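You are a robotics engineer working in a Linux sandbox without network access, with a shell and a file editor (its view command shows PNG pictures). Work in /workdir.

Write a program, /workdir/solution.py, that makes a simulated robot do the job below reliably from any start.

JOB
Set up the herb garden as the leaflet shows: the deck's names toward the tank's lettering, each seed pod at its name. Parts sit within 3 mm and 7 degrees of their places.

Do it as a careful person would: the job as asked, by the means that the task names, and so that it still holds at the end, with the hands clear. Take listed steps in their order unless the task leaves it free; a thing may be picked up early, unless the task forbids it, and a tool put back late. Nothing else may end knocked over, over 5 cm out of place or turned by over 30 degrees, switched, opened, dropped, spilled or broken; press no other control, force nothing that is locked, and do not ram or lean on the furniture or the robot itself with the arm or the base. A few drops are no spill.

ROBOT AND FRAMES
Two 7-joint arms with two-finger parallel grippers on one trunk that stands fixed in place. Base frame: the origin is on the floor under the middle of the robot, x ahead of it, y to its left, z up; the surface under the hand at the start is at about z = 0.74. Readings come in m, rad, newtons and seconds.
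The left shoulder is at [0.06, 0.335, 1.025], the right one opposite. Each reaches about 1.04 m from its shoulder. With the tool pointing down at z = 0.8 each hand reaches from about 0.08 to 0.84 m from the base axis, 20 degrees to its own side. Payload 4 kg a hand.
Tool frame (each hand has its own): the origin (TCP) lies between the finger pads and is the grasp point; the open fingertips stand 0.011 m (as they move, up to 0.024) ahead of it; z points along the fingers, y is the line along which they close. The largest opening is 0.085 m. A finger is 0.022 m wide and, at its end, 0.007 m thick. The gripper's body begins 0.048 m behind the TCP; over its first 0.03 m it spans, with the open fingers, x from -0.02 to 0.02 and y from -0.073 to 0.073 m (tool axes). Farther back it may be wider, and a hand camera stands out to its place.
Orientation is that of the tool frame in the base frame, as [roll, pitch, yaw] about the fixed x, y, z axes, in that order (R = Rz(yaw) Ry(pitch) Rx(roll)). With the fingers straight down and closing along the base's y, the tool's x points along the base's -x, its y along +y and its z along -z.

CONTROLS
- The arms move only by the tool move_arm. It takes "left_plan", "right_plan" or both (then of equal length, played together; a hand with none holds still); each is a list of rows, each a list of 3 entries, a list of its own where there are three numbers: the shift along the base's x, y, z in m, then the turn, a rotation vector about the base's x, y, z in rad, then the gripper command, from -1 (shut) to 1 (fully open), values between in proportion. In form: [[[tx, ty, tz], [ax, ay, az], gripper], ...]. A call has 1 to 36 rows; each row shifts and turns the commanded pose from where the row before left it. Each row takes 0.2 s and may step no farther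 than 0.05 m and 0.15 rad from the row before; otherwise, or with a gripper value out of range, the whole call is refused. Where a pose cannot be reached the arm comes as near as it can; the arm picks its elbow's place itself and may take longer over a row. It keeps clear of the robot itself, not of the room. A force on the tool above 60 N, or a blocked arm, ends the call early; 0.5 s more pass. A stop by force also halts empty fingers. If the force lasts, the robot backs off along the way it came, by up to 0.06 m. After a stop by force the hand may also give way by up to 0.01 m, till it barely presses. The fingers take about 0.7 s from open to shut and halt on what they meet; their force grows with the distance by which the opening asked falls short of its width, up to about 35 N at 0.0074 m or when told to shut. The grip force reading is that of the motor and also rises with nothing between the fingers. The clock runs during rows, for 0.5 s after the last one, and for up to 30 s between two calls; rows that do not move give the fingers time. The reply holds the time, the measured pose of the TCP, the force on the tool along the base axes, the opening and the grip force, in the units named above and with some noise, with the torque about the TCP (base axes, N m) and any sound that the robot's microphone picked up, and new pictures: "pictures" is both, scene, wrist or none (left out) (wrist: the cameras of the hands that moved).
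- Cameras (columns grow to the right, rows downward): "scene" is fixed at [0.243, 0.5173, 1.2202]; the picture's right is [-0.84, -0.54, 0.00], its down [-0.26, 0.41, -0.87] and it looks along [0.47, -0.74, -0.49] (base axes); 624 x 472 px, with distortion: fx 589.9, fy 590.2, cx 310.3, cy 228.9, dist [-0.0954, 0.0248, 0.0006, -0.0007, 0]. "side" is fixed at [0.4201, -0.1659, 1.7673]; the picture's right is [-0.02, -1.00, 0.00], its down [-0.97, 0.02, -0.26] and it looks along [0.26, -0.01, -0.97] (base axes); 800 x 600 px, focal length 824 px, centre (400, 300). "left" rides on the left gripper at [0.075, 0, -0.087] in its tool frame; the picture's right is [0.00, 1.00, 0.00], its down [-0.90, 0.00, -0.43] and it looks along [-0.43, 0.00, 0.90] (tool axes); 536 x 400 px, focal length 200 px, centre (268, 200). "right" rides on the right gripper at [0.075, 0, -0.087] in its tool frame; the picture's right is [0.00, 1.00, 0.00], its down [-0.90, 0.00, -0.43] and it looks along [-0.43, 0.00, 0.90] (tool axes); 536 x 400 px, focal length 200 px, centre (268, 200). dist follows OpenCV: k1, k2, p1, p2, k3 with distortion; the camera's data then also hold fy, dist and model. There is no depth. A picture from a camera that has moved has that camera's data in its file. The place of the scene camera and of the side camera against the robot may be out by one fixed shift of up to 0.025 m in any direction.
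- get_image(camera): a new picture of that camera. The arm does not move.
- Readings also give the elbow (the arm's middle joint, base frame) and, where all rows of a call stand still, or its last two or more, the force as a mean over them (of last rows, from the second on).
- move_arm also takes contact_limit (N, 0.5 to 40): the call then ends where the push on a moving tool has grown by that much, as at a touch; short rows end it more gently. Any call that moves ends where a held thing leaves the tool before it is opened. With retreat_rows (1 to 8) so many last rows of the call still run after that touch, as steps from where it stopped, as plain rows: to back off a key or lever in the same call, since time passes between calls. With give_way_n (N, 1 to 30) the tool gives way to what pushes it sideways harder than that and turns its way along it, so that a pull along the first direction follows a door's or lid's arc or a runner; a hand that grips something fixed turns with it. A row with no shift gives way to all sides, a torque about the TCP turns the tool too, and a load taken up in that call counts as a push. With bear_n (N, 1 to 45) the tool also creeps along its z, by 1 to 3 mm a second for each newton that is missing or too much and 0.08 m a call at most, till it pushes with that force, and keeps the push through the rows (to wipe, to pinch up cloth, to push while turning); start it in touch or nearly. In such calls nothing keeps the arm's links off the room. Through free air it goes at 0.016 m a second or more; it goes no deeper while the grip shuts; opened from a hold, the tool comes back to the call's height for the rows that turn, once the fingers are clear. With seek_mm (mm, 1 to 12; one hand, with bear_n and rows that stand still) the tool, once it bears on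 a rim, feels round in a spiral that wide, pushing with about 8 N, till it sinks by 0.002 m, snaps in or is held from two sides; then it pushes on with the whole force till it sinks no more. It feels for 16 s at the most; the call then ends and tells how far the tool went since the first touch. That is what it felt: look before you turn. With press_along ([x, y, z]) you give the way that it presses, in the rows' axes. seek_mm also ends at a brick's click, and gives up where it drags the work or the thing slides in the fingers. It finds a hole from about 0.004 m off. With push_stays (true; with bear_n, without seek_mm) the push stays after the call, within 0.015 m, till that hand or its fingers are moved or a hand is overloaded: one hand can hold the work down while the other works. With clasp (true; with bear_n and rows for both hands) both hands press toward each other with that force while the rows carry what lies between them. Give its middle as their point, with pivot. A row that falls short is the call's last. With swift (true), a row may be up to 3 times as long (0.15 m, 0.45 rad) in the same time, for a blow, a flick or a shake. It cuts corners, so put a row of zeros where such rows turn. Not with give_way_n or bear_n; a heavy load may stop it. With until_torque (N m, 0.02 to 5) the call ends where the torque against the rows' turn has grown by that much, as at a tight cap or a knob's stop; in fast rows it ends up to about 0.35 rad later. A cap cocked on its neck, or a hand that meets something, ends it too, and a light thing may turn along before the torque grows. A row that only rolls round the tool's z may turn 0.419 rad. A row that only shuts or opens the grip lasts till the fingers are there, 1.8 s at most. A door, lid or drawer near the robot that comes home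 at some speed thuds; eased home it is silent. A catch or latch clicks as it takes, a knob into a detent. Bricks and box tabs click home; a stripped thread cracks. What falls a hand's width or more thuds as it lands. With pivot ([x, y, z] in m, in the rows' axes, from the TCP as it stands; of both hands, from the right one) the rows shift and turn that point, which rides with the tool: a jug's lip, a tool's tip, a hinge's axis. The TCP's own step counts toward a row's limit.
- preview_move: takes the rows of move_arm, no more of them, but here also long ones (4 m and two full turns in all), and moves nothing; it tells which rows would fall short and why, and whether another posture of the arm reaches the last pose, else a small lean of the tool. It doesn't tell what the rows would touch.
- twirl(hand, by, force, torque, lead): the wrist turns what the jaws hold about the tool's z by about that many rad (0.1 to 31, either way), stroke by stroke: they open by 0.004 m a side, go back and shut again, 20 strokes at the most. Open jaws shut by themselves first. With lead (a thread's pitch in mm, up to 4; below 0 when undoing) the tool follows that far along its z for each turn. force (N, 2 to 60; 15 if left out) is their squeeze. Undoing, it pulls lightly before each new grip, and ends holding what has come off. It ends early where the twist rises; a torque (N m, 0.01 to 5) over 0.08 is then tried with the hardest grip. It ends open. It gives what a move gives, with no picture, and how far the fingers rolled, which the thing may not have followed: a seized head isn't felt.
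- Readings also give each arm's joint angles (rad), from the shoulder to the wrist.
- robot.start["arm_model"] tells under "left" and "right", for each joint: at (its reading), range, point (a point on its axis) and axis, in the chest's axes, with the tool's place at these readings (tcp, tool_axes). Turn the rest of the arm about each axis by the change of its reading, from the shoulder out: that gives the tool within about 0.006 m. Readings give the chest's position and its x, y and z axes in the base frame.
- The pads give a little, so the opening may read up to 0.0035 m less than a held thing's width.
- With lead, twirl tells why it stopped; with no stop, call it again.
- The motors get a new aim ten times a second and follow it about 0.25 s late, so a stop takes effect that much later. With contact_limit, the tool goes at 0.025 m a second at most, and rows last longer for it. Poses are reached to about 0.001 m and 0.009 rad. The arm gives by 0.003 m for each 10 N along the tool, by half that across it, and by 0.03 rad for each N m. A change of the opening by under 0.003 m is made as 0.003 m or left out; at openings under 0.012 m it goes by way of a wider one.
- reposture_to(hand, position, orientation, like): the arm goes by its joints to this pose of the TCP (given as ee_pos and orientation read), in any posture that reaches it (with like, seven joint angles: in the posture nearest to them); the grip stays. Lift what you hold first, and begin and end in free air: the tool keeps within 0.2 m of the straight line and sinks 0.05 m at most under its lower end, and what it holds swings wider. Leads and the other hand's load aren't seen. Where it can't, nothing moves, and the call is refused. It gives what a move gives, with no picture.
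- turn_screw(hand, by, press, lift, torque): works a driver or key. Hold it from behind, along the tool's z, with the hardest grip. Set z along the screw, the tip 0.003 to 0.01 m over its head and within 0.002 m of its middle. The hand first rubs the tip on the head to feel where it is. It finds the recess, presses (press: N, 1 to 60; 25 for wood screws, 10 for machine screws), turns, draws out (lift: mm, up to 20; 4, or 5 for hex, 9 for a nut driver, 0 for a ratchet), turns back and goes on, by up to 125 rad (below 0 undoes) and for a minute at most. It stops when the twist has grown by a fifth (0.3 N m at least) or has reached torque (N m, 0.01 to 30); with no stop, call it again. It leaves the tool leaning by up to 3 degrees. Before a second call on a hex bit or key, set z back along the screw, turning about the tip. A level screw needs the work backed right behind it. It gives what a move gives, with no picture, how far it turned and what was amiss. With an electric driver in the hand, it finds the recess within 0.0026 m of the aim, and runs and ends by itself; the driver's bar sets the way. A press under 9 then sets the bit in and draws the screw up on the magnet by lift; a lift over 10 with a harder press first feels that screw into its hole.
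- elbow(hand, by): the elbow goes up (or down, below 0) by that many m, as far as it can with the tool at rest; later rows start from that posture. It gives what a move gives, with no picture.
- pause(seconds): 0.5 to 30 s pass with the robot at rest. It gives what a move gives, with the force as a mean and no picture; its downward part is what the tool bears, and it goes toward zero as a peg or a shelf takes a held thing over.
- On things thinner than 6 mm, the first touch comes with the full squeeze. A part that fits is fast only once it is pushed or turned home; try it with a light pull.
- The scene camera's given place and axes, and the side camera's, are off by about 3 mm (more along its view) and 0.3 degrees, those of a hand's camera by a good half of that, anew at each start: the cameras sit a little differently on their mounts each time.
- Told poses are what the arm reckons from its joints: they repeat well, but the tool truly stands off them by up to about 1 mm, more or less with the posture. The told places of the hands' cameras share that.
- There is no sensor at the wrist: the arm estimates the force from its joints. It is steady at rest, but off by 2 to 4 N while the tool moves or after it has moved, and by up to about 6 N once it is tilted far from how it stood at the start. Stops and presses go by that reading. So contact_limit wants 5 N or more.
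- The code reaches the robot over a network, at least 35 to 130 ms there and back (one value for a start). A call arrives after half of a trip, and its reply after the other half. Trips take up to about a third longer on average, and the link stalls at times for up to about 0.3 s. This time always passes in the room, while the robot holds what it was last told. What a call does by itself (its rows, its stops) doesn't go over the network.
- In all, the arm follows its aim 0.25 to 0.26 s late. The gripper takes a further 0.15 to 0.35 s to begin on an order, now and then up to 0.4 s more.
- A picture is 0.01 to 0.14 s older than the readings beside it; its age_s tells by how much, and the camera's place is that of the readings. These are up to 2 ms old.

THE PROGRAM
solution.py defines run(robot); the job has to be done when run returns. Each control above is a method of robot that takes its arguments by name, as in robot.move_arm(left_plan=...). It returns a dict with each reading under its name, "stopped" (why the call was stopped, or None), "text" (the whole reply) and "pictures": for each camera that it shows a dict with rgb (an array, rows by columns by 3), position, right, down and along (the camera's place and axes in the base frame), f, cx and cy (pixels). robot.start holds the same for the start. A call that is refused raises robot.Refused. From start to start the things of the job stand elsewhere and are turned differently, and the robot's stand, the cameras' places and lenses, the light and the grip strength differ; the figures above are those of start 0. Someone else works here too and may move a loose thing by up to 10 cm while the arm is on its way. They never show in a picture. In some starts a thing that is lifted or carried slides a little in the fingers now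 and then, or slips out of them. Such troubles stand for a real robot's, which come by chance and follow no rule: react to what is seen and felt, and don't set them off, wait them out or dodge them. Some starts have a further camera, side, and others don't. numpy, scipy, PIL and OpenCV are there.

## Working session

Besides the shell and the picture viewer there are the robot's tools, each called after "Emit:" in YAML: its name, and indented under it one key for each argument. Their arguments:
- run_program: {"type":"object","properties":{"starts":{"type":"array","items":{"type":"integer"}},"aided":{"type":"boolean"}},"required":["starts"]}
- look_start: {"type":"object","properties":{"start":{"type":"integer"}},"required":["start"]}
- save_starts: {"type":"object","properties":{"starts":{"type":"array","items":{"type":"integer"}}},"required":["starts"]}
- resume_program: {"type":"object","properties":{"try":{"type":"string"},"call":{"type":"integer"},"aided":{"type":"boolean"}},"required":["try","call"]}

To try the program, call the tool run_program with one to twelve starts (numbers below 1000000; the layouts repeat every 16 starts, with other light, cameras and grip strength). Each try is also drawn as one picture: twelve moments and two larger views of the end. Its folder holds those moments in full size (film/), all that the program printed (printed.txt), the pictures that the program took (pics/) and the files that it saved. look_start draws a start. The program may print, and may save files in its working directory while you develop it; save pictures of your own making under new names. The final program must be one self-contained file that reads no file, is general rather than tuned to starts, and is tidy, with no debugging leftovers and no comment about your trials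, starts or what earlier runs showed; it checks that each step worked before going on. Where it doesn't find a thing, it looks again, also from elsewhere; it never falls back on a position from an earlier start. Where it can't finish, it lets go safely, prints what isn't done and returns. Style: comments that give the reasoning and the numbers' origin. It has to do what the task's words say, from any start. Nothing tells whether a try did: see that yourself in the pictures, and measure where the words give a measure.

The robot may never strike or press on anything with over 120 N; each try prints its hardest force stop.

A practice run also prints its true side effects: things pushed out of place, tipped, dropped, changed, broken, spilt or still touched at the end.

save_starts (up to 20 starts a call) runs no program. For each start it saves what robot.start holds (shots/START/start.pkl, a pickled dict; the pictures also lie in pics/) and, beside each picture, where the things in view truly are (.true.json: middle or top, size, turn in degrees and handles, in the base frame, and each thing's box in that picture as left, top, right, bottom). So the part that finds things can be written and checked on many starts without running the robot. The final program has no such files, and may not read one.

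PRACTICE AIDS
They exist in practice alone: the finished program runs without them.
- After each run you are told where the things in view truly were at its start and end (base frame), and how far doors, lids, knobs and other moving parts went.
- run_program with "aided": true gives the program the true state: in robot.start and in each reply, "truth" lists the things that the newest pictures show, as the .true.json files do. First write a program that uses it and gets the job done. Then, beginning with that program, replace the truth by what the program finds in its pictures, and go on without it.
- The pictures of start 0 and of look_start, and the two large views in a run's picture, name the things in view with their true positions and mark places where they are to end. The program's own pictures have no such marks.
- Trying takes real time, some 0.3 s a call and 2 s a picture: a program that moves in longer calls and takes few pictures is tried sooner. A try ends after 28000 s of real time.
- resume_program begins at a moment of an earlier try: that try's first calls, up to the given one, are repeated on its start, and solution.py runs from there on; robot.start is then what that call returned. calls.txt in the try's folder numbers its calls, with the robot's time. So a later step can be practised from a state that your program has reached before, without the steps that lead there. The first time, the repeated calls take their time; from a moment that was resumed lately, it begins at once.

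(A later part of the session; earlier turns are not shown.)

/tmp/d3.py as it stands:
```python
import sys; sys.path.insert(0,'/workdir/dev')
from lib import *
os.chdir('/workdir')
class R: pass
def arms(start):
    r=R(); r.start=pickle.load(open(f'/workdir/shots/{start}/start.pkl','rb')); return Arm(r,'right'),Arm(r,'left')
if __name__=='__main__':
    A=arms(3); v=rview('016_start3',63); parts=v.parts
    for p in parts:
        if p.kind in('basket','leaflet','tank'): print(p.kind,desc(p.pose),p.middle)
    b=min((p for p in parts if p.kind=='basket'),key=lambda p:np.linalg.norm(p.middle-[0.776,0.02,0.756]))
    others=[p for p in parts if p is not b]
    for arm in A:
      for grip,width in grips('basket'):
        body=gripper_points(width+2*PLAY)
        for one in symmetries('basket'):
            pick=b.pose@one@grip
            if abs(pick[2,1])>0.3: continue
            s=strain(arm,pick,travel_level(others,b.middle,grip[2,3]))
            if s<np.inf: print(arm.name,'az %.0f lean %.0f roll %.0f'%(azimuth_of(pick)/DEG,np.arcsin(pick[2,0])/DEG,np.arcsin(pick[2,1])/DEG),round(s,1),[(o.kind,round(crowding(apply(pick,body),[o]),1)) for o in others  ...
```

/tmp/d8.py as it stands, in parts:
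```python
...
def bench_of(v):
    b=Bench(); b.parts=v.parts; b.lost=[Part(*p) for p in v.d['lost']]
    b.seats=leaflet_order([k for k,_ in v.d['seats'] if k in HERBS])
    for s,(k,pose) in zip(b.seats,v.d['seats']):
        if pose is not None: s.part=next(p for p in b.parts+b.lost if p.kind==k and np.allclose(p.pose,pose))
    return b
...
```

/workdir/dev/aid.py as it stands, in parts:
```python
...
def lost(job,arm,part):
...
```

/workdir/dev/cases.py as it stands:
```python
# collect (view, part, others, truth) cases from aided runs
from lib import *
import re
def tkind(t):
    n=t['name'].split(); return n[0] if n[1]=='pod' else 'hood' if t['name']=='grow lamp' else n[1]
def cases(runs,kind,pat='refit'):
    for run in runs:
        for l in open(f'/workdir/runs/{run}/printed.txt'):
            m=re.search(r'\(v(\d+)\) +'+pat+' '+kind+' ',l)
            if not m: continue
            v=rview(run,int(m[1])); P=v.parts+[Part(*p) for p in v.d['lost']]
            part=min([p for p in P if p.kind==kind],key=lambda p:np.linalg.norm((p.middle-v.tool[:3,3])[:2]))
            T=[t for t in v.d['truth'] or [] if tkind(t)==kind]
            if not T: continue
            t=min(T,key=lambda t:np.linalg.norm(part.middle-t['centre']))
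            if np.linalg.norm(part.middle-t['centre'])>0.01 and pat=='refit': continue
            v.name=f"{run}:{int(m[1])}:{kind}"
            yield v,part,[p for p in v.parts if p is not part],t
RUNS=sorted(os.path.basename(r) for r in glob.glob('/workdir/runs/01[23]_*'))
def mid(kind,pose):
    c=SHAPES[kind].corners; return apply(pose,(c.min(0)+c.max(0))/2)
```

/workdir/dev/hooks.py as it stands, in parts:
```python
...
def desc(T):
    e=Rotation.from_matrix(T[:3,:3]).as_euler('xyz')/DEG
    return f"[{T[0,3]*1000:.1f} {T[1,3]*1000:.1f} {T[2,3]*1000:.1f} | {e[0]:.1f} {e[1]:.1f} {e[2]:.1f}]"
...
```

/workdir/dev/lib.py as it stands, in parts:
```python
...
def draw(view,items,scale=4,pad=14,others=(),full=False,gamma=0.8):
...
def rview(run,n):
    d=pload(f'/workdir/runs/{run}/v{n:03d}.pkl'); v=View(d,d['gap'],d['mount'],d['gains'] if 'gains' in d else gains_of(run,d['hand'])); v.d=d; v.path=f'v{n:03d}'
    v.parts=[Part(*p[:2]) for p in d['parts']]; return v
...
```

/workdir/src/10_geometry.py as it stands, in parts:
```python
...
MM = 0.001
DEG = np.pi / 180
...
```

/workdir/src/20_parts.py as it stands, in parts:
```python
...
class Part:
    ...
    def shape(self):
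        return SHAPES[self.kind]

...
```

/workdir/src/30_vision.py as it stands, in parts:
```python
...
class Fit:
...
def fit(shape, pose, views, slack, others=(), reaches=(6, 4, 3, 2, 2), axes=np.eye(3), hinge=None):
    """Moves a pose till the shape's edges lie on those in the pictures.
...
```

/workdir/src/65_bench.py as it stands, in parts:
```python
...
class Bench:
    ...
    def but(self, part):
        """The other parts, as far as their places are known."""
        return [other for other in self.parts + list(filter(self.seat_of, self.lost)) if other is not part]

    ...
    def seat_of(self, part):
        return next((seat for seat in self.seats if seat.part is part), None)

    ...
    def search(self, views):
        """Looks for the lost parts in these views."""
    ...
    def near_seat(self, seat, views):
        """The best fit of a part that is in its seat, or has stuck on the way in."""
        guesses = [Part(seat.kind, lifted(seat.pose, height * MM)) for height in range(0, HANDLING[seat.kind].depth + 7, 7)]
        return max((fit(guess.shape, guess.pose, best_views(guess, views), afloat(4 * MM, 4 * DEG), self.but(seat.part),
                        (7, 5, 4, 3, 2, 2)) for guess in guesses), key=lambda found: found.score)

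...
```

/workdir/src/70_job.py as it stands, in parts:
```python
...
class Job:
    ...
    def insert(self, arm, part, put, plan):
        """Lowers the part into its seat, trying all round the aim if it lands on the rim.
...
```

View /workdir/runs/019_start7/film.png

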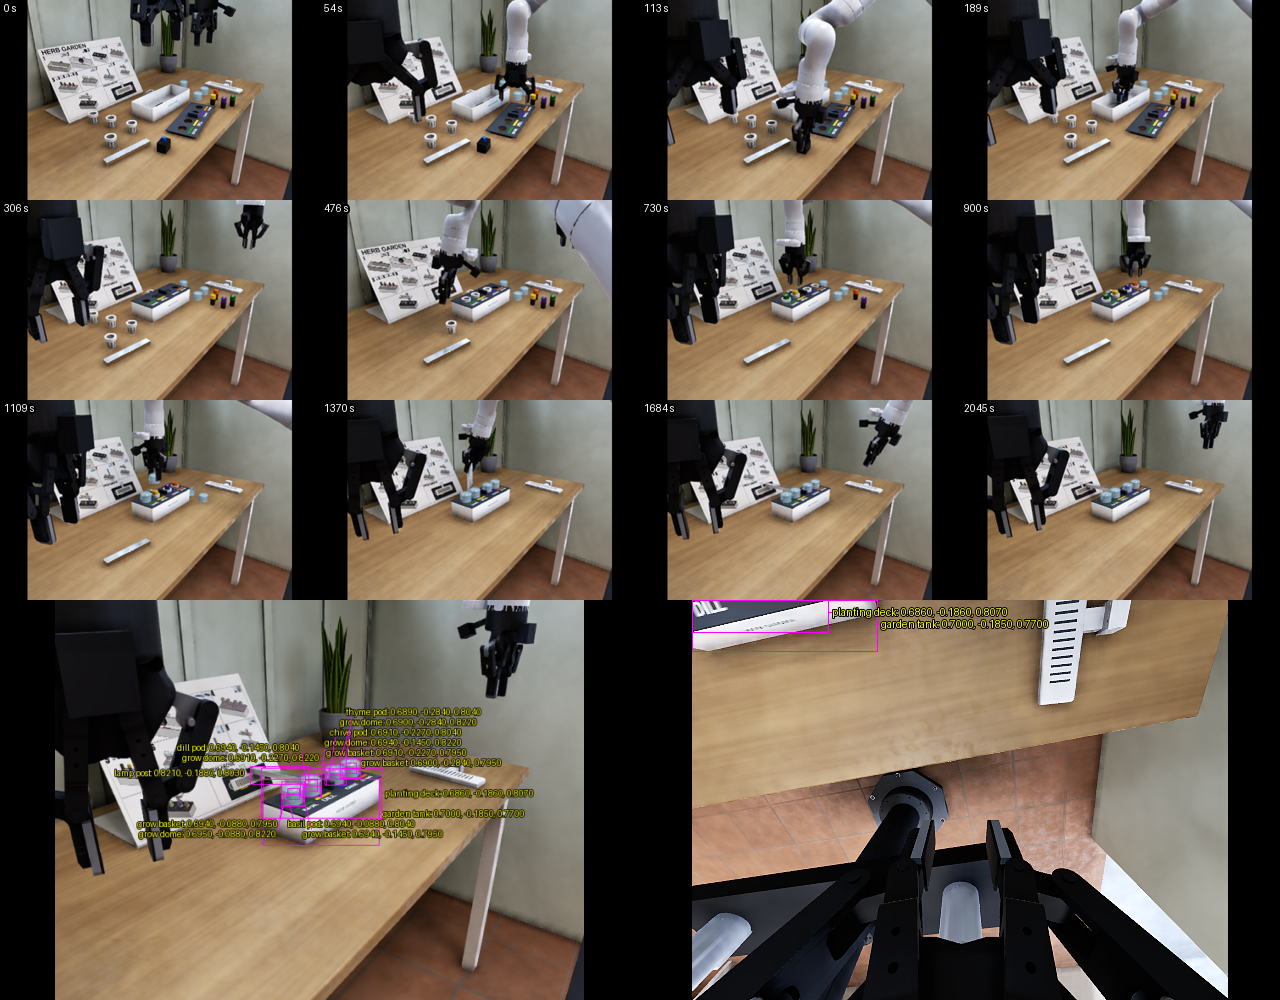

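```bash
cd /workdir && cat > /tmp/e1.py <<'E'
import sys; sys.path.insert(0,'/tmp')
from d8 import *
from cases import tkind,mid
run=sys.argv[1]; ns=[int(a) for a in sys.argv[2:]]
V=[rview(run,n) for n in ns]; b=bench_of(V[-1]); p=b.lost[0]; seat=b.seat_of(p)
t=[t for t in V[-1].d['truth'] if tkind(t)==p.kind][0]
slack = [0.3 * MM, 0.3 * MM, 0.01 * MM, 1 * DEG, 1 * DEG, 1 * DEG]
h=fit(p.shape,seat.pose,V,slack,b.but(p),hinge=20*MM*Z); f=b.near_seat(seat,V)
for n,x in(('seat',Fit(seat.pose,0,0)),('home',h),('free',f)): print(n,round(x.match,2),x.count,(mid(p.kind,x.pose)-t['centre'])*1000,desc(x.pose))
ims=[draw(v,[(p.shape,x.pose)],others=b.but(p),scale=3) for x in (h,f) for v in V]
H=max(i.shape[0] for i in ims); cv2.imwrite('v/m.png',np.hstack([np.pad(i,((0,H-i.shape[0]),(0,4),(0,0))) for i in ims]))
E
python /tmp/e1.py 019_start7 177 178 179; grep -h "search post.*seated\|search hood.*seated" runs/01[2-9]_*/printed.txt | sed 's/.*search/search/' | cut -c1-110 | sort | head -70
```

```text
seat 0 0 [-1.5669  0.4084 -0.0337] [754.4 -185.6 765.0] rpy[-0.0 -0.0 -90.0]
home 0.75 57.333333333333336 [-0.5032 -0.3603 -0.0457] [754.2 -185.4 765.0] rpy[-0.9 0.7 -90.0]
free 0.78 84.66666666666667 [ 3.6692  0.4134 -1.0348] [762.6 -184.0 764.0] rpy[2.1 1.2 -91.1]
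search hood m0.87 n516 seated [767.0 -161.5 901.8 | 2.8 -0.3 -91.5]
search hood m0.88 n503 seated [756.9 -175.3 901.2 | 2.9 -0.7 -97.1]
search hood m0.89 n1514 seated [754.5 -188.7 901.7 | 2.8 0.0 -91.1]
search hood m0.89 n493 seated [756.3 -177.6 902.0 | 3.0 0.0 -96.7]
search hood m0.89 n496 seated [767.6 -162.7 901.3 | 2.4 -0.1 -91.9]
search hood m0.90 n476 seated [752.5 -121.9 902.0 | 3.0 0.1 -87.5]
search hood m0.90 n509 seated [774.7 -165.8 901.4 | 2.8 -0.3 -93.0]
search hood m0.90 n511 seated [769.7 -118.3 901.5 | 2.7 -0.1 -79.8]
search hood m0.90 n513 seated [746.4 -160.7 901.9 | 2.9 -0.4 -107.0]
search hood m0.91 n498 seated [752.3 -123.2 901.8 | 2.9 0.7 -87.6]
search hood m0.91 n507 seated [737.2 -148.6 902.1 | 3.1 -0.1 -84.7]
search hood m0.91 n507 seated [770.1 -119.1 902.2 | 3.0 0.1 -80.3]
search hood m0.91 n516 seated [763.8 -160.1 902.2 | 3.1 -0.2 -95.6]
search hood m0.92 n506 seated [751.7 -133.6 900.7 | 2.7 -0.2 -89.6]
search hood m0.92 n507 seated [725.3 -152.4 902.3 | 3.1 -0.2 -95.0]
search hood m0.93 n500 seated [740.3 -139.5 902.0 | 3.0 -0.3 -87.6]
search hood m0.93 n511 seated [746.4 -159.7 901.8 | 3.0 -0.1 -107.3]
search hood m0.94 n495 seated [753.9 -173.8 901.0 | 2.9 0.0 -97.0]
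search hood m0.94 n496 seated [753.2 -174.2 902.0 | 3.0 -0.0 -97.2]
search hood m0.94 n498 seated [765.9 -182.9 902.2 | 3.3 -0.2 -120.7]
search hood m0.94 n499 seated [766.1 -182.7 902.2 | 3.4 -0.2 -120.7]
search hood m0.94 n511 seated [739.6 -139.7 901.9 | 2.9 -0.1 -87.8]
search hood m0.94 n516 seated [764.6 -161.0 902.0 | 2.8 0.0 -95.7]
search hood m0.95 n501 seated [765.1 -152.6 901.5 | 2.7 0.0 -76.3]
search hood m0.95 n502 seated [766.0 -182.1 901.2 | 2.8 -0.0 -120.7]
search hood m0.95 n508 seated [753.9 -187.4 902.2 | 3.1 0.1 -91.1]
search hood m0.96 n507 seated [765.9 -153.1 902.0 | 3.1 0.2 -76.5]
search hood m0.98 n508 seated [724.5 -151.7 901.6 | 2.7 -0.5 -95.2]
search hood m0.99 n507 seated [764.3 -152.7 901.4 | 2.8 0.0 -76.2]
search post m0.68 n79 seated <[2.1 1.4 0.7] yaw -118.5/59 tilt 3.0/180 z 0.765>
search post m0.74 n59 seated <[ 0.9 -0.4 1.8] yaw -96.0/-91 tilt 0.3/0 z 0.765>
search post m0.78 n172 seated <[-0.6 -0.2 -0.8] yaw -71.6/104 tilt 0.1/180 z 0.765>
search post m0.78 n57 seated <[ 0.8 1.4 -1.7] yaw -74.4/-80 tilt 0.4/0 z 0.765>
search post m0.78 n57 seated <[-1.5 -0.9 -1.2] yaw -109.2/-107 tilt 1.6/0 z 0.765>
search post m0.78 n60 seated <[-0.4 0.3 -0.6] yaw -119.7/59 tilt 0.6/180 z 0.765>
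search post m0.81 n75 seated <[-0.8 -1.2 -1.5] yaw -88.4/-88 tilt 1.1/0 z 0.765>
search post m0.82 n76 seated <[ 1.8 1.1 -0.8] yaw -118.4/59 tilt 2.2/180 z 0.765>
search post m0.82 n76 seated <[-0.2 1.1 -1. ] yaw -97.4/-96 tilt 0.4/0 z 0.765>
search post m0.82 n76 seated <[-1.2 2. -0.7] yaw -87.4/-85 tilt 0.7/0 z 0.765>
search post m0.83 n57 seated <[ 0.1 0.5 -0.1] yaw -97.3/-95 tilt 0.3/0 z 0.765>
search post m0.83 n57 seated <[ 1.4 0.3 -0.9] yaw -88.4/-88 tilt 0.6/0 z 0.765>
search post m0.83 n76 seated <[ 1.4 0.5 -0.6] yaw -86.3/-88 tilt 1.2/0 z 0.765>
search post m0.85 n57 seated <[ 0.5 -0. -0.9] yaw -98.1/-95 tilt 0.3/0 z 0.765>
search post m0.86 n57 seated <[-0.5 0.8 -1.1] yaw -100.0/-98 tilt 0.2/0 z 0.765>
search post m0.86 n76 seated <[ 1. -1. -1.2] yaw -91.3/-89 tilt 0.4/0 z 0.765>
search post m0.86 n76 seated <[ 1.4 1.2 -2.7] yaw -97.0/-97 tilt 0.2/0 z 0.765>
search post m0.87 n57 seated <[-0.1 0.3 -1. ] yaw -110.8/73 tilt 0.3/180 z 0.765>
search post m0.87 n57 seated <[-0.2 -0.4 -1.4] yaw -71.7/104 tilt 0.2/180 z 0.765>
search post m0.88 n57 seated <[ 0.4 1. -2. ] yaw -101.2/-97 tilt 0.2/0 z 0.765>
search post m0.88 n76 seated <[ 1.2 1. -1. ] yaw -98.1/-97 tilt 0.7/0 z 0.765>
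search post m0.88 n76 seated <[-0.2 0.8 -0.7] yaw -76.9/104 tilt 0.3/180 z 0.765>
search post m0.89 n57 seated <[ 1.3 -0.6 -0.6] yaw -73.1/104 tilt 0.4/180 z 0.765>
search post m0.89 n76 seated <[ 1.4 -0.1 -1. ] yaw -99.7/-96 tilt 0.5/0 z 0.765>
search post m0.89 n78 seated <[-1.6 -0.1 -1.1] yaw -94.1/-93 tilt 0.7/0 z 0.765>
search post m0.90 n57 seated <[ 2.9 -1.2 -1.5] yaw -86.6/-87 tilt 1.1/0 z 0.765>
search post m0.92 n57 seated <[ 0.5 -0.4 -0.9] yaw -92.5/-92 tilt 0.4/0 z 0.765>
search post m0.92 n57 seated <[ 0.5 0. -1.3] yaw -78.3/-81 tilt 0.2/0 z 0.765>
search post m0.92 n76 seated <[ 0.3 -0. -0.7] yaw -87.9/-89 tilt 0.1/0 z 0.765>
search post m0.93 n57 seated <[ 0.5 -0.3 -1.6] yaw -92.3/88 tilt 0.5/180 z 0.765>
search post m0.94 n97 seated <[ 0.9 0.4 -2.2] yaw -92.8/-91 tilt 0.8/0 z 0.765>
```

View /workdir/v/m.png

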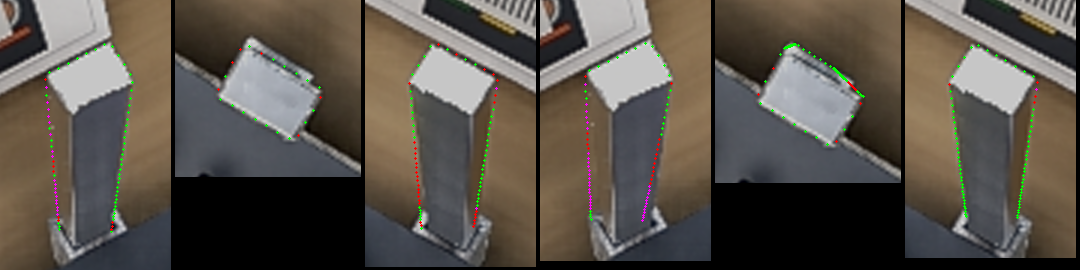

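```bash
cd /workdir && sed -n '/PUSH garden before chive/,/^== basket DETOUR/p' runs/019_start2/printed.txt | grep -v '^$' | sed 's/  */ /g' | cut -c1-200 | head -40; echo ......; grep -A22 '^== basket DETOUR' runs/019_start2/printed.txt | grep -E '^==|search|gap' | sed 's/  */ /g' | cut -c1-200; echo; sed -n '/^== post/,/doesn.t go in/p' runs/018_start4/printed.txt | grep -v TOUCH | sed 's/  */ /g' | cut -c1-200 | tail -42 | head -24
```

```text
PUSH garden before chive 50 mm dir 264 turn 5
 (v084) held chive m0.96 n59 [-0.3 0.2 0.7][-0.1 0. 0. ] <[ 0.3 -1.1 -1.1] yaw 59.6/-73 tilt 0.0/0 z 0.852> was <[ 0.4 -0.7 -0.4] yaw 59.6/-73 tilt 0.1/0 z 0.852>
 (v085) held chive m0.87 n57 [-0.2 0.1 0.8][-0.1 0.3 0. ] <[ 0.3 -1.1 -0.9] yaw 77.4/-46 tilt 0.3/0 z 0.852> was <[ 0.3 -0.8 -0.1] yaw 77.4/-46 tilt 0.0/0 z 0.852>
 refit deck m0.40 n179 [ 7.7 4.5 -0. ][-0. -0. -4.9] <[ 2.8 -45.9 0.5] yaw -87.7/-88 tilt 0.0/0 z 0.793>
 refit basket m0.14 n60 [ 0.2 0.8 -0. ][ 0. -0. 0.] <[-3.7 8.3 0.1] yaw -67.8/-133 tilt 0.0/0 z 0.776>
 (v086) held chive m0.84 n58 [-0.3 0.3 0.7][-0.2 -0. -0. ] <[ 0.3 -1.4 -0.3] yaw 77.4/-46 tilt 0.2/0 z 0.821> was <[ 0.1 -1. 0.4] yaw 77.4/-46 tilt 0.0/0 z 0.821>
 refit deck m0.18 n178 [ 6.8 0.5 -0. ][-0. -0. -3.6] <[ 1.8 -49.9 0.5] yaw -86.5/-88 tilt 0.0/0 z 0.793>
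The chive: the garden isn't where it was.
 SETBACK <[ 0.1 -1. 0.4] yaw 77.4/-46 tilt 0.0/0 z 0.821>
 (v087) (v088) (v089) refit deck m0.19 n85 [3.8 0.2 0. ][-0. -0. 0.6] <[ -1.2 -50.1 0.5] yaw -82.2/-88 tilt 0.0/0 z 0.793>
 search deck m0.19 n85 seated <[ -1.2 -50.1 0.5] yaw -82.2/-88 tilt 0.0/0 z 0.793>
 search basket m0.79 n19 <[ 1.1 0.3 -0.8] yaw -82.8/-133 tilt 1.0/0 z 0.776>
 search chive m0.97 n64 <[ 0. -0.7 -0.1] yaw 0.0/-64 tilt 0.0/0 z 0.74>
 (v090) (v091) (v092) refit deck m0.77 n292 [-0. 0. 0.][-0. 0. 0.] <[ 0.8 -0.5 0.5] yaw -87.6/-88 tilt 0.0/0 z 0.793>
 search deck m0.77 n292 seated <[ 0.8 -0.5 0.5] yaw -87.6/-88 tilt 0.0/0 z 0.793>
No way was found to take the basket to its place.
 (v093) (v094) (v095) search basket m0.54 n52 <[ 0.6 -0.6 28.1] yaw -0.0/-172 tilt 180.0/0 z 0.776>
 options 69
== basket DETOUR right cost 9.6 az 90 lean 51 tw 61 st 0.641 -> az 90 lean -51 tw 52 st 0.618 732.7
......
== basket DETOUR right cost 9.6 az 90 lean 51 tw 61 st 0.641 -> az 90 lean -51 tw 52 st 0.618 732.7
 gap 0.0365 20.7
 (v098) (v099) (v100) search basket m0.98 n65 <[ 0.7 -0.4 0.4] yaw 178.5/179 tilt 78.0/78 z 0.735>
== basket right cost 5.8 az 89 lean -40 tw 51 st 0.588 -> az 92 lean 38 tw 63 st 0.646 812.8
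 gap 0.036 20.8
== chive right cost 2.5 az 90 lean -0 tw 76 st 0.434 -> az 107 lean -0 tw 77 st 0.669 858.1
```

```bash
cd /workdir && sed -n '/^== post/,$p' runs/018_start4/printed.txt | grep -v '^$' | grep -v TOUCH | sed 's/  */ /g' | cut -c1-220 | sed -n '1,24p;40,62p'
```

```text
== post left cost 4.6 az 279 lean 38 tw -48 st 0.483 -> az 178 lean -52 tw -131 st 0.667 1321.2
 (v157) refit post m0.82 n94 [ 0.2 -1.7 -0. ][0. 0. 0.3] <[-1.2 -0.7 -0. ] yaw -170.2/10 tilt 90.0/90 z 0.74>
 (v158) refit post m0.66 n94 [-0.3 0.6 -0. ][ 0. 0. -0.3] <[-1. 0.1 -0. ] yaw -170.6/10 tilt 90.0/90 z 0.74>
 gap 0.0221 39.4
DROP post h 33 tilt 0
The post: dropped by hook.
 SETBACK <[ 8. 2.1 -0. ] yaw -170.6/17 tilt 90.0/90 z 0.74>
 (v159) (v160) (v161) search post m0.89 n94 <[-1.4 1.1 -0. ] yaw -163.1/17 tilt 90.0/90 z 0.74>
 options 6
== post left cost 5.0 az 107 lean -38 tw 140 st 0.441 -> az 358 lean 52 tw 49 st 0.667 1356.9
 (v162) refit post m0.98 n94 [ 0.6 -0.9 -0. ][0. 0. 0.1] <[-0.9 0.2 -0. ] yaw 17.0/17 tilt 90.0/90 z 0.74>
 (v163) refit post m0.77 n51 [-0.5 -0.1 -0. ][-0. 0. -0.6] <[-0.6 0.3 -0. ] yaw 16.4/17 tilt 90.0/90 z 0.74>
 gap 0.0221 40.1
 (v164) held post m0.28 n20 [-0.1 -0. 0. ][-0. 0. 0.] <[-0.3 -0.7 -0.3] yaw 16.3/17 tilt 89.8/90 z 0.983> was <[-0.3 -0.6 -0.4] yaw 16.3/17 tilt 89.9/90 z 0.983>
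 (v165) held post m0.77 n69 [2.2 1.1 4.5][-0.3 2.1 -0.1] <[ 2.2 -1. -0.2] yaw -91.8/-92 tilt 2.1/1 z 0.866> was <[ 0.2 -0.1 0.8] yaw -91.6/-92 tilt 0.4/1 z 0.866>
 refit deck m0.70 n7 [ 0.6 -0. 0. ][ 0. -0. -0.2] <[0.3 0.4 0.5] yaw -92.0/-92 tilt 0.0/0 z 0.793>
 refit tank m0.83 n31 [-0. -0.4 -0. ][ 0. -0. -0.3] <[ 0. 0. -0.] yaw -92.0/-92 tilt 0.0/0 z 0.74>
 (v166) held post m0.82 n73 [-2.7 -0.7 -1.1][ 0.1 -0.7 0.3] <[-1.3 0.9 -1.9] yaw -92.3/-92 tilt 0.8/0 z 0.807> was <[ 0.1 0.6 -0.5] yaw -92.2/-92 tilt 0.1/0 z 0.807>
 refit deck m0.14 n6 [ 0.1 -0. 0. ][ 0. -0. -0.] <[-0.2 0. 0.5] yaw -92.0/-92 tilt 0.0/0 z 0.793>
 refit tank m0.80 n25 [-1.1 0. 0. ][ 0. -0. 0.] <[-1.1 0. -0. ] yaw -91.9/-92 tilt 0.0/0 z 0.74>
 down 0 short 0 [ 0.7 0.3 34.3][-0. -0.1 -0.2] <[ 0.4 0.1 -33.8] yaw -91.9/-92 tilt 0.2/0 z 0.799>
 down 1 short 0 [-0.8 0.2 34.8][ 0.1 -0.1 -0.3] <[ 1.4 0.1 -34.8] yaw -91.9/-92 tilt 0.2/0 z 0.8>
 down 2 short 0 [ 0.1 -0.9 35. ][-0.3 -0.1 -0.2] <[ 1.4 1.1 -34.8] yaw -91.9/-92 tilt 0.2/1 z 0.8>
 down 3 short 0 [ 0.2 0.7 34.9][-0.4 -0. 0.1] <[ 1.4 0.1 -34.8] yaw -91.9/-92 tilt 0.2/1 z 0.8>
 down 19 short 0 [-0.5 3. 35. ][-0.1 -0.3 0.2] <[ 3.4 -2.9 -34.8] yaw -91.9/-92 tilt 0.2/2 z 0.8>
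 down 20 short 0 [-1.6 -3.2 38.7][ 0.3 0.2 -0.2] <[ 5.4 3.1 -38.8] yaw -91.9/-92 tilt 0.2/3 z 0.803>
 down 21 short 0 [ 3.5 -0.5 34.5][-0.1 0.1 -0.3] <[ 0.4 0.1 -34.8] yaw -91.9/-92 tilt 0.2/3 z 0.799>
 down 22 short 0 [-2.1 1.4 38.5][-0.2 -0.3 0. ] <[ 5.4 -0.9 -38.8] yaw -91.9/-92 tilt 0.2/3 z 0.803>
 down 23 short 0 [ 0.5 -2.7 38.3][ 0. -0.1 0.4] <[ 3.4 2.1 -38.8] yaw -91.9/-91 tilt 0.2/4 z 0.803>
 down 24 short 0 [ 1.9 2.7 38. ][ 0. -0.2 0.3] <[ 2.4 -2.9 -37.8] yaw -91.9/-92 tilt 0.2/4 z 0.803>
The post: it doesn't go in.
 SETBACK <[ 3.1 -3.4 4.5] yaw -92.2/-92 tilt 0.1/4 z 0.803>
 (v167) (v168) (v169) refit deck m0.96 n72 [-0.1 -0.1 -0. ][-0. -0. 0.4] <[-0.4 0. 0.5] yaw -91.6/-92 tilt 0.0/0 z 0.793>
 search deck m0.96 n72 seated <[-0.4 0. 0.5] yaw -91.6/-92 tilt 0.0/0 z 0.793>
 search post m0.86 n94 <[-0.9 1.1 -0. ] yaw -163.2/17 tilt 90.0/90 z 0.74>
 options 6
== post right cost 5.3 az 107 lean 38 tw 56 st 0.619 -> az 178 lean -52 tw 149 st 0.486 1697.0
 (v170) refit post m0.98 n94 [ 0.7 0.1 -0. ][-0. -0. 0.] <[-0.1 1.2 -0. ] yaw 16.8/17 tilt 90.0/90 z 0.74>
 (v171) refit post m0.65 n94 [ 0.3 0.1 -0. ][-0. -0. -0.1] <[-0.1 1.3 -0. ] yaw 16.7/17 tilt 90.0/90 z 0.74>
 gap 0.0221 39.7
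 (v172) held post m0.96 n75 [-1. -0.4 0.6][ 0.1 -0.3 -0.2] <[0.2 1.4 0. ] yaw 16.7/17 tilt 89.6/90 z 0.976> was <[0.1 1.8 0.7] yaw 16.5/17 tilt 90.0/90 z 0.976>
 (v173) held post m0.97 n74 [-0.7 -0.8 1.9][ 0.2 -0.7 -0.3] <[ 1.6 0.6 -1.9] yaw 88.1/88 tilt 0.6/180 z 0.862> was <[ 0.7 0.9 -1.3] yaw 88.1/88 tilt 0.4/180 z 0.862>
 refit deck m0.98 n43 [-0.1 0.6 -0. ][ 0. 0. -0.] <[-0.5 0.6 0.5] yaw -91.6/-92 tilt 0.0/0 z 0.793>
 refit tank m1.00 n46 [ 1.4 -0.2 0. ][ 0. -0. -0.1] <[ 0.2 0.4 -0. ] yaw -91.8/-92 tilt 0.0/0 z 0.74>
 (v174) held post m0.97 n74 [-0.6 -0.7 1.7][ 0.2 -0.5 -0.3] <[ 1.5 -0. -1.8] yaw 88.2/88 tilt 0.5/180 z 0.808> was <[ 0.5 0.2 -1.2] yaw 88.1/88 tilt 0.1/180 z 0.808>
 refit deck m0.72 n44 [-1.6 0.2 -0. ][0. 0. 0.1] <[-0.7 0.6 0.5] yaw -91.6/-92 tilt 0.0/0 z 0.793>
 refit tank m0.81 n29 [ 1.1 -0.2 0. ][-0. 0. 0.] <[-0.3 0.4 -0. ] yaw -91.6/-92 tilt 0.0/0 z 0.74>
```

```bash
cd /workdir && python - <<'E'
import glob,re,collections
st=collections.defaultdict(list)
for f in sorted(glob.glob('runs/01[2-9]_*/printed.txt')):
    cur=None;n=0
    for l in open(f):
        m=re.search(r'== (\w+) +(DETOUR)? *(\w+) cost',l)
        if m:
            if cur and n: st[cur].append((n,f[5:-12]))
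            cur=m.group(1); cur='pod' if cur in('basil','dill','chive','thyme') else cur; n=0
        if re.search(r' down \d+ short',l): n+=1
    if cur and n: st[cur].append((n,f[5:-12]))
for k,v in st.items(): print(k,len(v),[(n,f) for n,f in v if n>1])
E
for f in runs/01[2-9]_*/printed.txt; do awk '/^== post/{p=1} /^== hood/{p=0} p&&/refit tank/{t=$0} p&&/held post/{h=$0} p&&/down 0/{print FILENAME; print h; print t; print $0}' $f; done | sed 's/  */ /g; s/.*was/ hold/; s/refit tank//; s/runs.//; s/.printed.txt//; s/ z 0.*//; s/down 0 short 0//; s/tilt 0.0\/0//' | paste - - - - | cut -c1-260 | head -60
```

```text
pump 40 [(25, '017_start4')]
deck 39 []
basket 152 [(2, '019_start8')]
pod 140 []
dome 134 []
post 34 [(2, '013_start12'), (2, '014_start100'), (10, '014_start103'), (25, '018_start4'), (25, '019_start7'), (2, '019_start8')]
hood 34 [(40, '013_start10'), (2, '013_start10'), (40, '013_start9'), (40, '013_start9'), (40, '013_start9'), (40, '013_start9'), (2, '014_start103'), (6, '018_start5')]
012_start7	 hold SLIDE tool [ 3.1 -0.4 2.4] tilt 0.1/0	  m0.91 n27 [-0.3 0. -0. ][-0. 0. 0.3] <[-0.4 0. -0. ] yaw -91.0/-91 	  [-0. -0.1 3.9][ 0.1 -0.3 -0. ] <[ 0.1 0. -0.2] yaw 89.0/-91 tilt 0.1/0
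012_start8	 hold <[-0.9 0.4 -0.3] yaw 103.3/103 tilt 0.1/180	  m1.00 n28 [-0.1 -0.2 -0. ][-0. 0. -0.1] <[-1.2 -0.1 -0. ] yaw -76.7/-76 	  [ 0.4 0.7 -0.5][ 0.1 -0.1 -0. ] <[-1.4 -0.1 -0.1] yaw 103.3/103 tilt 0.1/180
013_start10	 hold <[ 1. -0.5 0.5] yaw 84.6/-96 tilt 0.3/0	  m0.96 n28 [0.6 0. 0. ][-0. 0. -0.1] <[ 1.9 0.2 -0. ] yaw -95.7/-96 	  [-0.4 0. -0. ][-0. 0.1 -0.1] <[ 1.9 0.6 -0.6] yaw 84.3/-96 tilt 0.1/0
013_start11	 hold <[ 0.9 -0.5 1.5] yaw 82.5/-97 tilt 0.3/0	  m0.90 n29 [ 0.3 -0.5 0. ][ 0. -0. -0.2] <[ 1.6 -0.6 -0. ] yaw -97.2/-97 	  [-0.6 -0.3 0.4][ 0.3 -0.1 0.2] <[ 0.2 -0.5 -0.3] yaw 82.8/-97 
013_start12	 hold <[ 0.6 -0.1 0.5] yaw 72.7/73 tilt 0.2/180	  m1.00 n27 [ 0.3 -0.1 -0. ][0. 0. 0.1] <[ 0.4 0. -0. ] yaw -107.2/-107 	  [ 0.7 0.8 32.8][-0.2 -0.1 0.2] <[ -0.9 -0.2 -33. ] yaw 72.8/73 tilt 0.2/180
013_start13	 hold <[ 0.2 -0.6 -0.2] yaw 84.2/-96 tilt 0.3/0	  m0.99 n28 [ 1.1 -0.6 0. ][ 0. 0. -0.1] <[-1. -0.8 0. ] yaw -95.3/-95 	  [ 0. -0.5 -0.2][ 0.2 -0.1 0.2] <[-0.1 -1. -0.4] yaw 84.7/-95 
013_start14	 hold <[ 0.6 -0.2 -0.5] yaw 100.0/-80 tilt 0.2/1	  m0.94 n29 [-0.2 0.4 -0. ][-0. -0. 0.2] <[-0.2 -0.3 -0. ] yaw -79.8/-80 	  [ 0.2 0.5 -0.8][0.3 0. 0.1] <[ 0.6 -0.3 -0.3] yaw 100.2/-80 
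013_start15	 hold <[-0.5 0.7 -1.8] yaw 92.2/-88 tilt 0.5/0	  m0.89 n27 [ 0.7 -0.1 -0. ][ 0. 0. -0.2] <[-1.1 0.1 -0. ] yaw -87.7/-88 	  [ 0.4 0.2 -1.7][ 0.1 -0.2 -0. ] <[-1.6 0.3 0.4] yaw 92.3/-88 tilt 0.1/0
013_start24	 hold <[-0.2 -0. -1.4] yaw 104.0/104 tilt 0.1/180	  m0.99 n28 [ 0. 0.2 -0. ][-0. 0. 0.3] <[-0.1 0.1 -0. ] yaw -76.1/-76 	  [ 0. 0.6 -1.1][-0.1 0. -0.4] <[-0.6 -0.4 -0.2] yaw 103.9/104 tilt 0.0/180
013_start9	 hold <[0.1 0.6 1.8] yaw 90.4/-90 tilt 0.2/0	  m0.86 n28 [-0.1 0.2 0. ][-0. -0. 0.2] <[ 0.3 -1.2 -0. ] yaw -89.4/-90 	  [-0.1 -0.3 1.5][-0.1 -0.4 -0.1] <[0.3 0.4 0.1] yaw 90.6/-89 
014_start100	 hold <[-0.1 -0.9 -0.1] yaw 88.0/-92 tilt 0.2/0	  m0.83 n29 [ 0.1 -0.9 -0. ][ 0. 0. -0.6] <[ 1. -0.7 0. ] yaw -92.4/-92 	  [ 0.2 -0.1 32.9][0.2 0.1 0.3] <[ 0. -1. -32.8] yaw 87.6/-92 tilt 0.4/0
014_start101	 hold <[-0.7 0.8 -1.2] yaw 83.3/-96 tilt 0.1/0	  m0.90 n28 [ 0.9 -0.4 0. ][ 0. 0. -0.3] <[-0.5 0.1 -0. ] yaw -97.2/-97 	  [ 0.3 -0.1 -1.1][-0.2 0.1 -0.2] <[-0.8 1.1 0.2] yaw 82.8/-97 tilt 0.3/0
014_start102	 hold <[ 0.3 0.1 -0.3] yaw 59.6/59 tilt 0.2/180	  m0.93 n28 [ 0.5 -0.1 0. ][0. 0. 0.] <[-0.3 -1.2 -0. ] yaw -120.7/-121 	  [-0.1 0.8 -0. ][-0.1 -0.1 0.3] <[-0.2 -0.7 -0. ] yaw 59.3/59 tilt 0.1/180
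014_start103	 hold SLIDE tool [ 1.3 -3. 0.4] tilt 0.3/2	  m0.95 n29 [0.5 0.1 0. ][-0. -0. 0.1] <[ 2.4 0.3 -0. ] yaw -90.4/-91 	  [-0.3 -0.7 35.3][ 0.2 -0.4 -0. ] <[ 0.4 2.9 -34.8] yaw 89.6/-91 tilt 0.3/3
014_start104	 hold SLIDE tool [2. 0.1 1.8] tilt 0.3/180	  m0.83 n29 [ 0.3 -0.2 -0. ][0. 0. 0.] <[ 0.5 -0.2 -0. ] yaw -76.6/-76 	  [0.2 0.2 2.5][-0.1 0. 0.3] <[ 0.1 -0.2 -0.1] yaw 103.4/104 tilt 0.1/180
014_start105	 hold <[ 0. -0.1 -0.2] yaw 90.4/-89 tilt 0.3/0	  m0.97 n27 [-0. -0.2 -0. ][-0. 0. 0.1] <[-0.7 -1.9 -0. ] yaw -89.6/-90 	  [ 0.2 0. -0.3][0.2 0. 0. ] <[-0.3 -0.5 0.1] yaw 90.4/-89 
014_start106	 hold <[0.9 0.1 0. ] yaw 84.0/-96 tilt 0.2/0	  m0.91 n29 [ 0.4 -0. 0. ][-0. -0. 0.] <[ 1.7 -0.4 -0. ] yaw -95.4/-96 	  [ 0.1 -0.2 -0.4][-0.2 -0.3 -0.1] <[-0.5 0.4 0.5] yaw 84.6/-96 tilt 0.3/0
014_start107	 hold <[-0.3 0.5 0.1] yaw 82.9/-97 tilt 0.1/0	  m0.97 n29 [ 0.3 -0.2 0. ][-0. -0. 0.1] <[-0.4 -0.5 0. ] yaw -96.6/-97 	  [-0.1 -0.1 -0.5][ 0.1 -0.3 0.2] <[-0.6 0.2 0.1] yaw 83.4/-96 tilt 0.2/0
014_start108	 hold SLIDE tool [-1.9 0.1 2.5] 	  m0.70 n40 [ 0.4 -0.3 0. ][-0. -0. 0.] <[-0.1 0.1 -0. ] yaw -107.1/-107 	  [0.2 0.2 3.1][ 0.1 -0.2 0.2] <[-0.5 -0.4 0.9] yaw -107.1/-107 tilt 0.2/0
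014_start109	 hold <[0.1 0.5 0.4] yaw 84.8/-95 tilt 0.2/0	  m0.91 n28 [-0. -0.2 -0. ][ 0. -0. 0.] <[ 0.4 0.8 -0. ] yaw -95.4/-95 	  [-0.2 -0.7 0.6][ 0. -0.1 0. ] <[ 0.4 0.5 -0.6] yaw 84.6/-95 
014_start110	 hold <[-0.5 0.1 0.6] yaw 99.9/-80 tilt 0.3/0	  m0.80 n30 [0. 0.1 0. ][ 0. -0. 0.1] <[-0.5 1.3 -0. ] yaw -80.5/-80 	  [-0. -0.4 -0.2][ 0.1 -0.2 -0.1] <[0.2 0.6 0.5] yaw 99.5/-81 tilt 0.1/0
014_start111	 hold <[ 0. -0.1 -0.8] yaw 92.6/-87 tilt 0.1/0	  m0.91 n28 [-0. -0.2 -0. ][-0. 0. 0.1] <[ 0.2 0.1 -0. ] yaw -87.7/-88 	  [ 0.4 -0.1 -0.6][ 0.1 -0. -0.2] <[-0.4 0.3 -0.4] yaw 92.3/-88 tilt 0.2/0
015_start6	 hold <[-0. -0.7 2.5] yaw 59.1/59 tilt 0.4/180	  m0.81 n30 [ 0.7 -0.5 0. ][-0. -0. 0.3] <[ 0.2 -1.9 0. ] yaw -120.3/-121 	  [0.2 0.3 1.5][-0.1 -0.3 0.1] <[ 0.6 -1.1 0.1] yaw 59.7/60 tilt 0.2/179
016_start0	 hold <[ 0.4 0.6 -0.1] yaw 95.4/-84 tilt 0.2/0	  m0.84 n29 [0.6 0.3 0. ][-0. -0. 0.2] <[-0.5 0.9 -0. ] yaw -84.9/-85 	  [1.3 0.8 0.4][-0.4 0.1 -0.2] <[-1.8 -0.2 -0.5] yaw 95.1/-85 tilt 0.3/0
016_start2	 hold <[-0.1 -0.1 0.5] yaw -87.6/-88 tilt 0.1/0	  m0.73 n54 [ 0.5 -0. 0. ][0. 0. 0.] <[ 0.8 0.3 -0. ] yaw -87.4/-88 	  [-0.2 -0.1 -0.1][ 0.1 0.1 -0.2] <[ 0.8 -0.2 -0.2] yaw -87.4/-88 tilt 0.1/0
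018_start3	 hold <[0.6 0.6 0.4] yaw -93.1/-93 tilt 0.3/0	  m0.73 n27 [-1.2 0.1 0. ][-0. -0. 0.] <[-1.6 0.2 -0. ] yaw -93.0/-93 	  [0.5 0.3 0. ][-0. -0.2 0.2] <[-0.6 0.3 0.2] yaw -93.0/-93 tilt 0.0/1
018_start4	 hold <[ 0.1 0.6 -0.5] yaw -92.2/-92 tilt 0.1/0	  m0.80 n25 [-1.1 0. 0. ][ 0. -0. 0.] <[-1.1 0. -0. ] yaw -91.9/-92 	  [ 0.7 0.3 34.3][-0. -0.1 -0.2] <[ 0.4 0.1 -33.8] yaw -91.9/-92 tilt 0.2/0
018_start4	 hold <[ 0.5 0.2 -1.2] yaw 88.1/88 tilt 0.1/180	  m0.81 n29 [ 1.1 -0.2 0. ][-0. 0. 0.] <[-0.3 0.4 -0. ] yaw -91.6/-92 	  [-0.2 -0.2 -0.9][-0.2 0.1 0.3] <[-0.1 0.9 0. ] yaw 88.4/88 tilt 0.3/179
018_start5	 hold <[ 1.1 -0.6 -0.7] yaw 82.9/-97 tilt 0.2/0	  m0.94 n29 [ 0.2 0.1 -0. ][0. 0. 0.1] <[ 1.7 -1.2 -0. ] yaw -97.2/-97 	  [-0.5 0.2 -0.5][-0.1 0.1 -0.4] <[ 1.3 -0.3 0.1] yaw 82.8/-98 tilt 0.1/0
019_start2	 hold SLIDE tool [-2.3 -0.4 2.2] tilt 0.2/4	  m0.98 n38 [ 0.5 -0.1 0. ][0. 0. 0.] <[ 0.5 0.7 -0. ] yaw -87.6/-88 	  [ 0.5 0.2 -1.4][-0.2 -0. -0. ] <[-3.9 -0.4 0.9] yaw 92.4/-87 tilt 3.9/0
019_start6	 hold <[-0.1 0. 0.3] yaw 59.1/59 tilt 0.3/180	  m0.86 n29 [ 0.9 -0.1 0. ][-0. 0. 0.2] <[ 0.7 -1.6 -0. ] yaw -120.5/-121 	  [0.2 1.2 0.2][-0.5 -0. -0. ] <[ 0.6 -0.8 0.6] yaw 59.5/60 tilt 0.1/180
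019_start7	 hold <[0.2 0.3 1.3] yaw -90.2/-90 tilt 0.1/0	  m0.81 n26 [-1.8 0.1 -0. ][-0. -0. -0.] <[-1.7 -0.6 -0. ] yaw -90.0/-91 	  [-0. -0.1 0.6][-0.4 -0.4 -0.4] <[-1. 0.4 -0.1] yaw -90.0/-90 tilt 0.0/1
019_start7	 hold SLIDE tool [-3.8 -0.8 -2.3] tilt 0.2/2	  m0.77 n145 [-0.3 0.1 0. ][ 0. 0. -0.] <[-0.3 -2.2 -0. ] yaw -91.0/-91 	  [-0.4 -0.2 33.6][ 0.2 -0.2 -0.2] <[ 3.5 -1.2 -34.9] yaw -91.0/-92 tilt 0.1/2
019_start8	 hold SLIDE tool [ 1.9 -0.1 2.2] tilt 0.3/178	  m0.78 n41 [ 0.4 -0.3 0. ][ 0. -0. 0.1] <[ 0.4 0.9 -0. ] yaw -75.8/-76 	  [-0.8 -0.2 34.8][-0.1 -0.3 -0.3] <[ -0.8 0.8 -34.9] yaw -75.8/104 tilt 0.1/178
```

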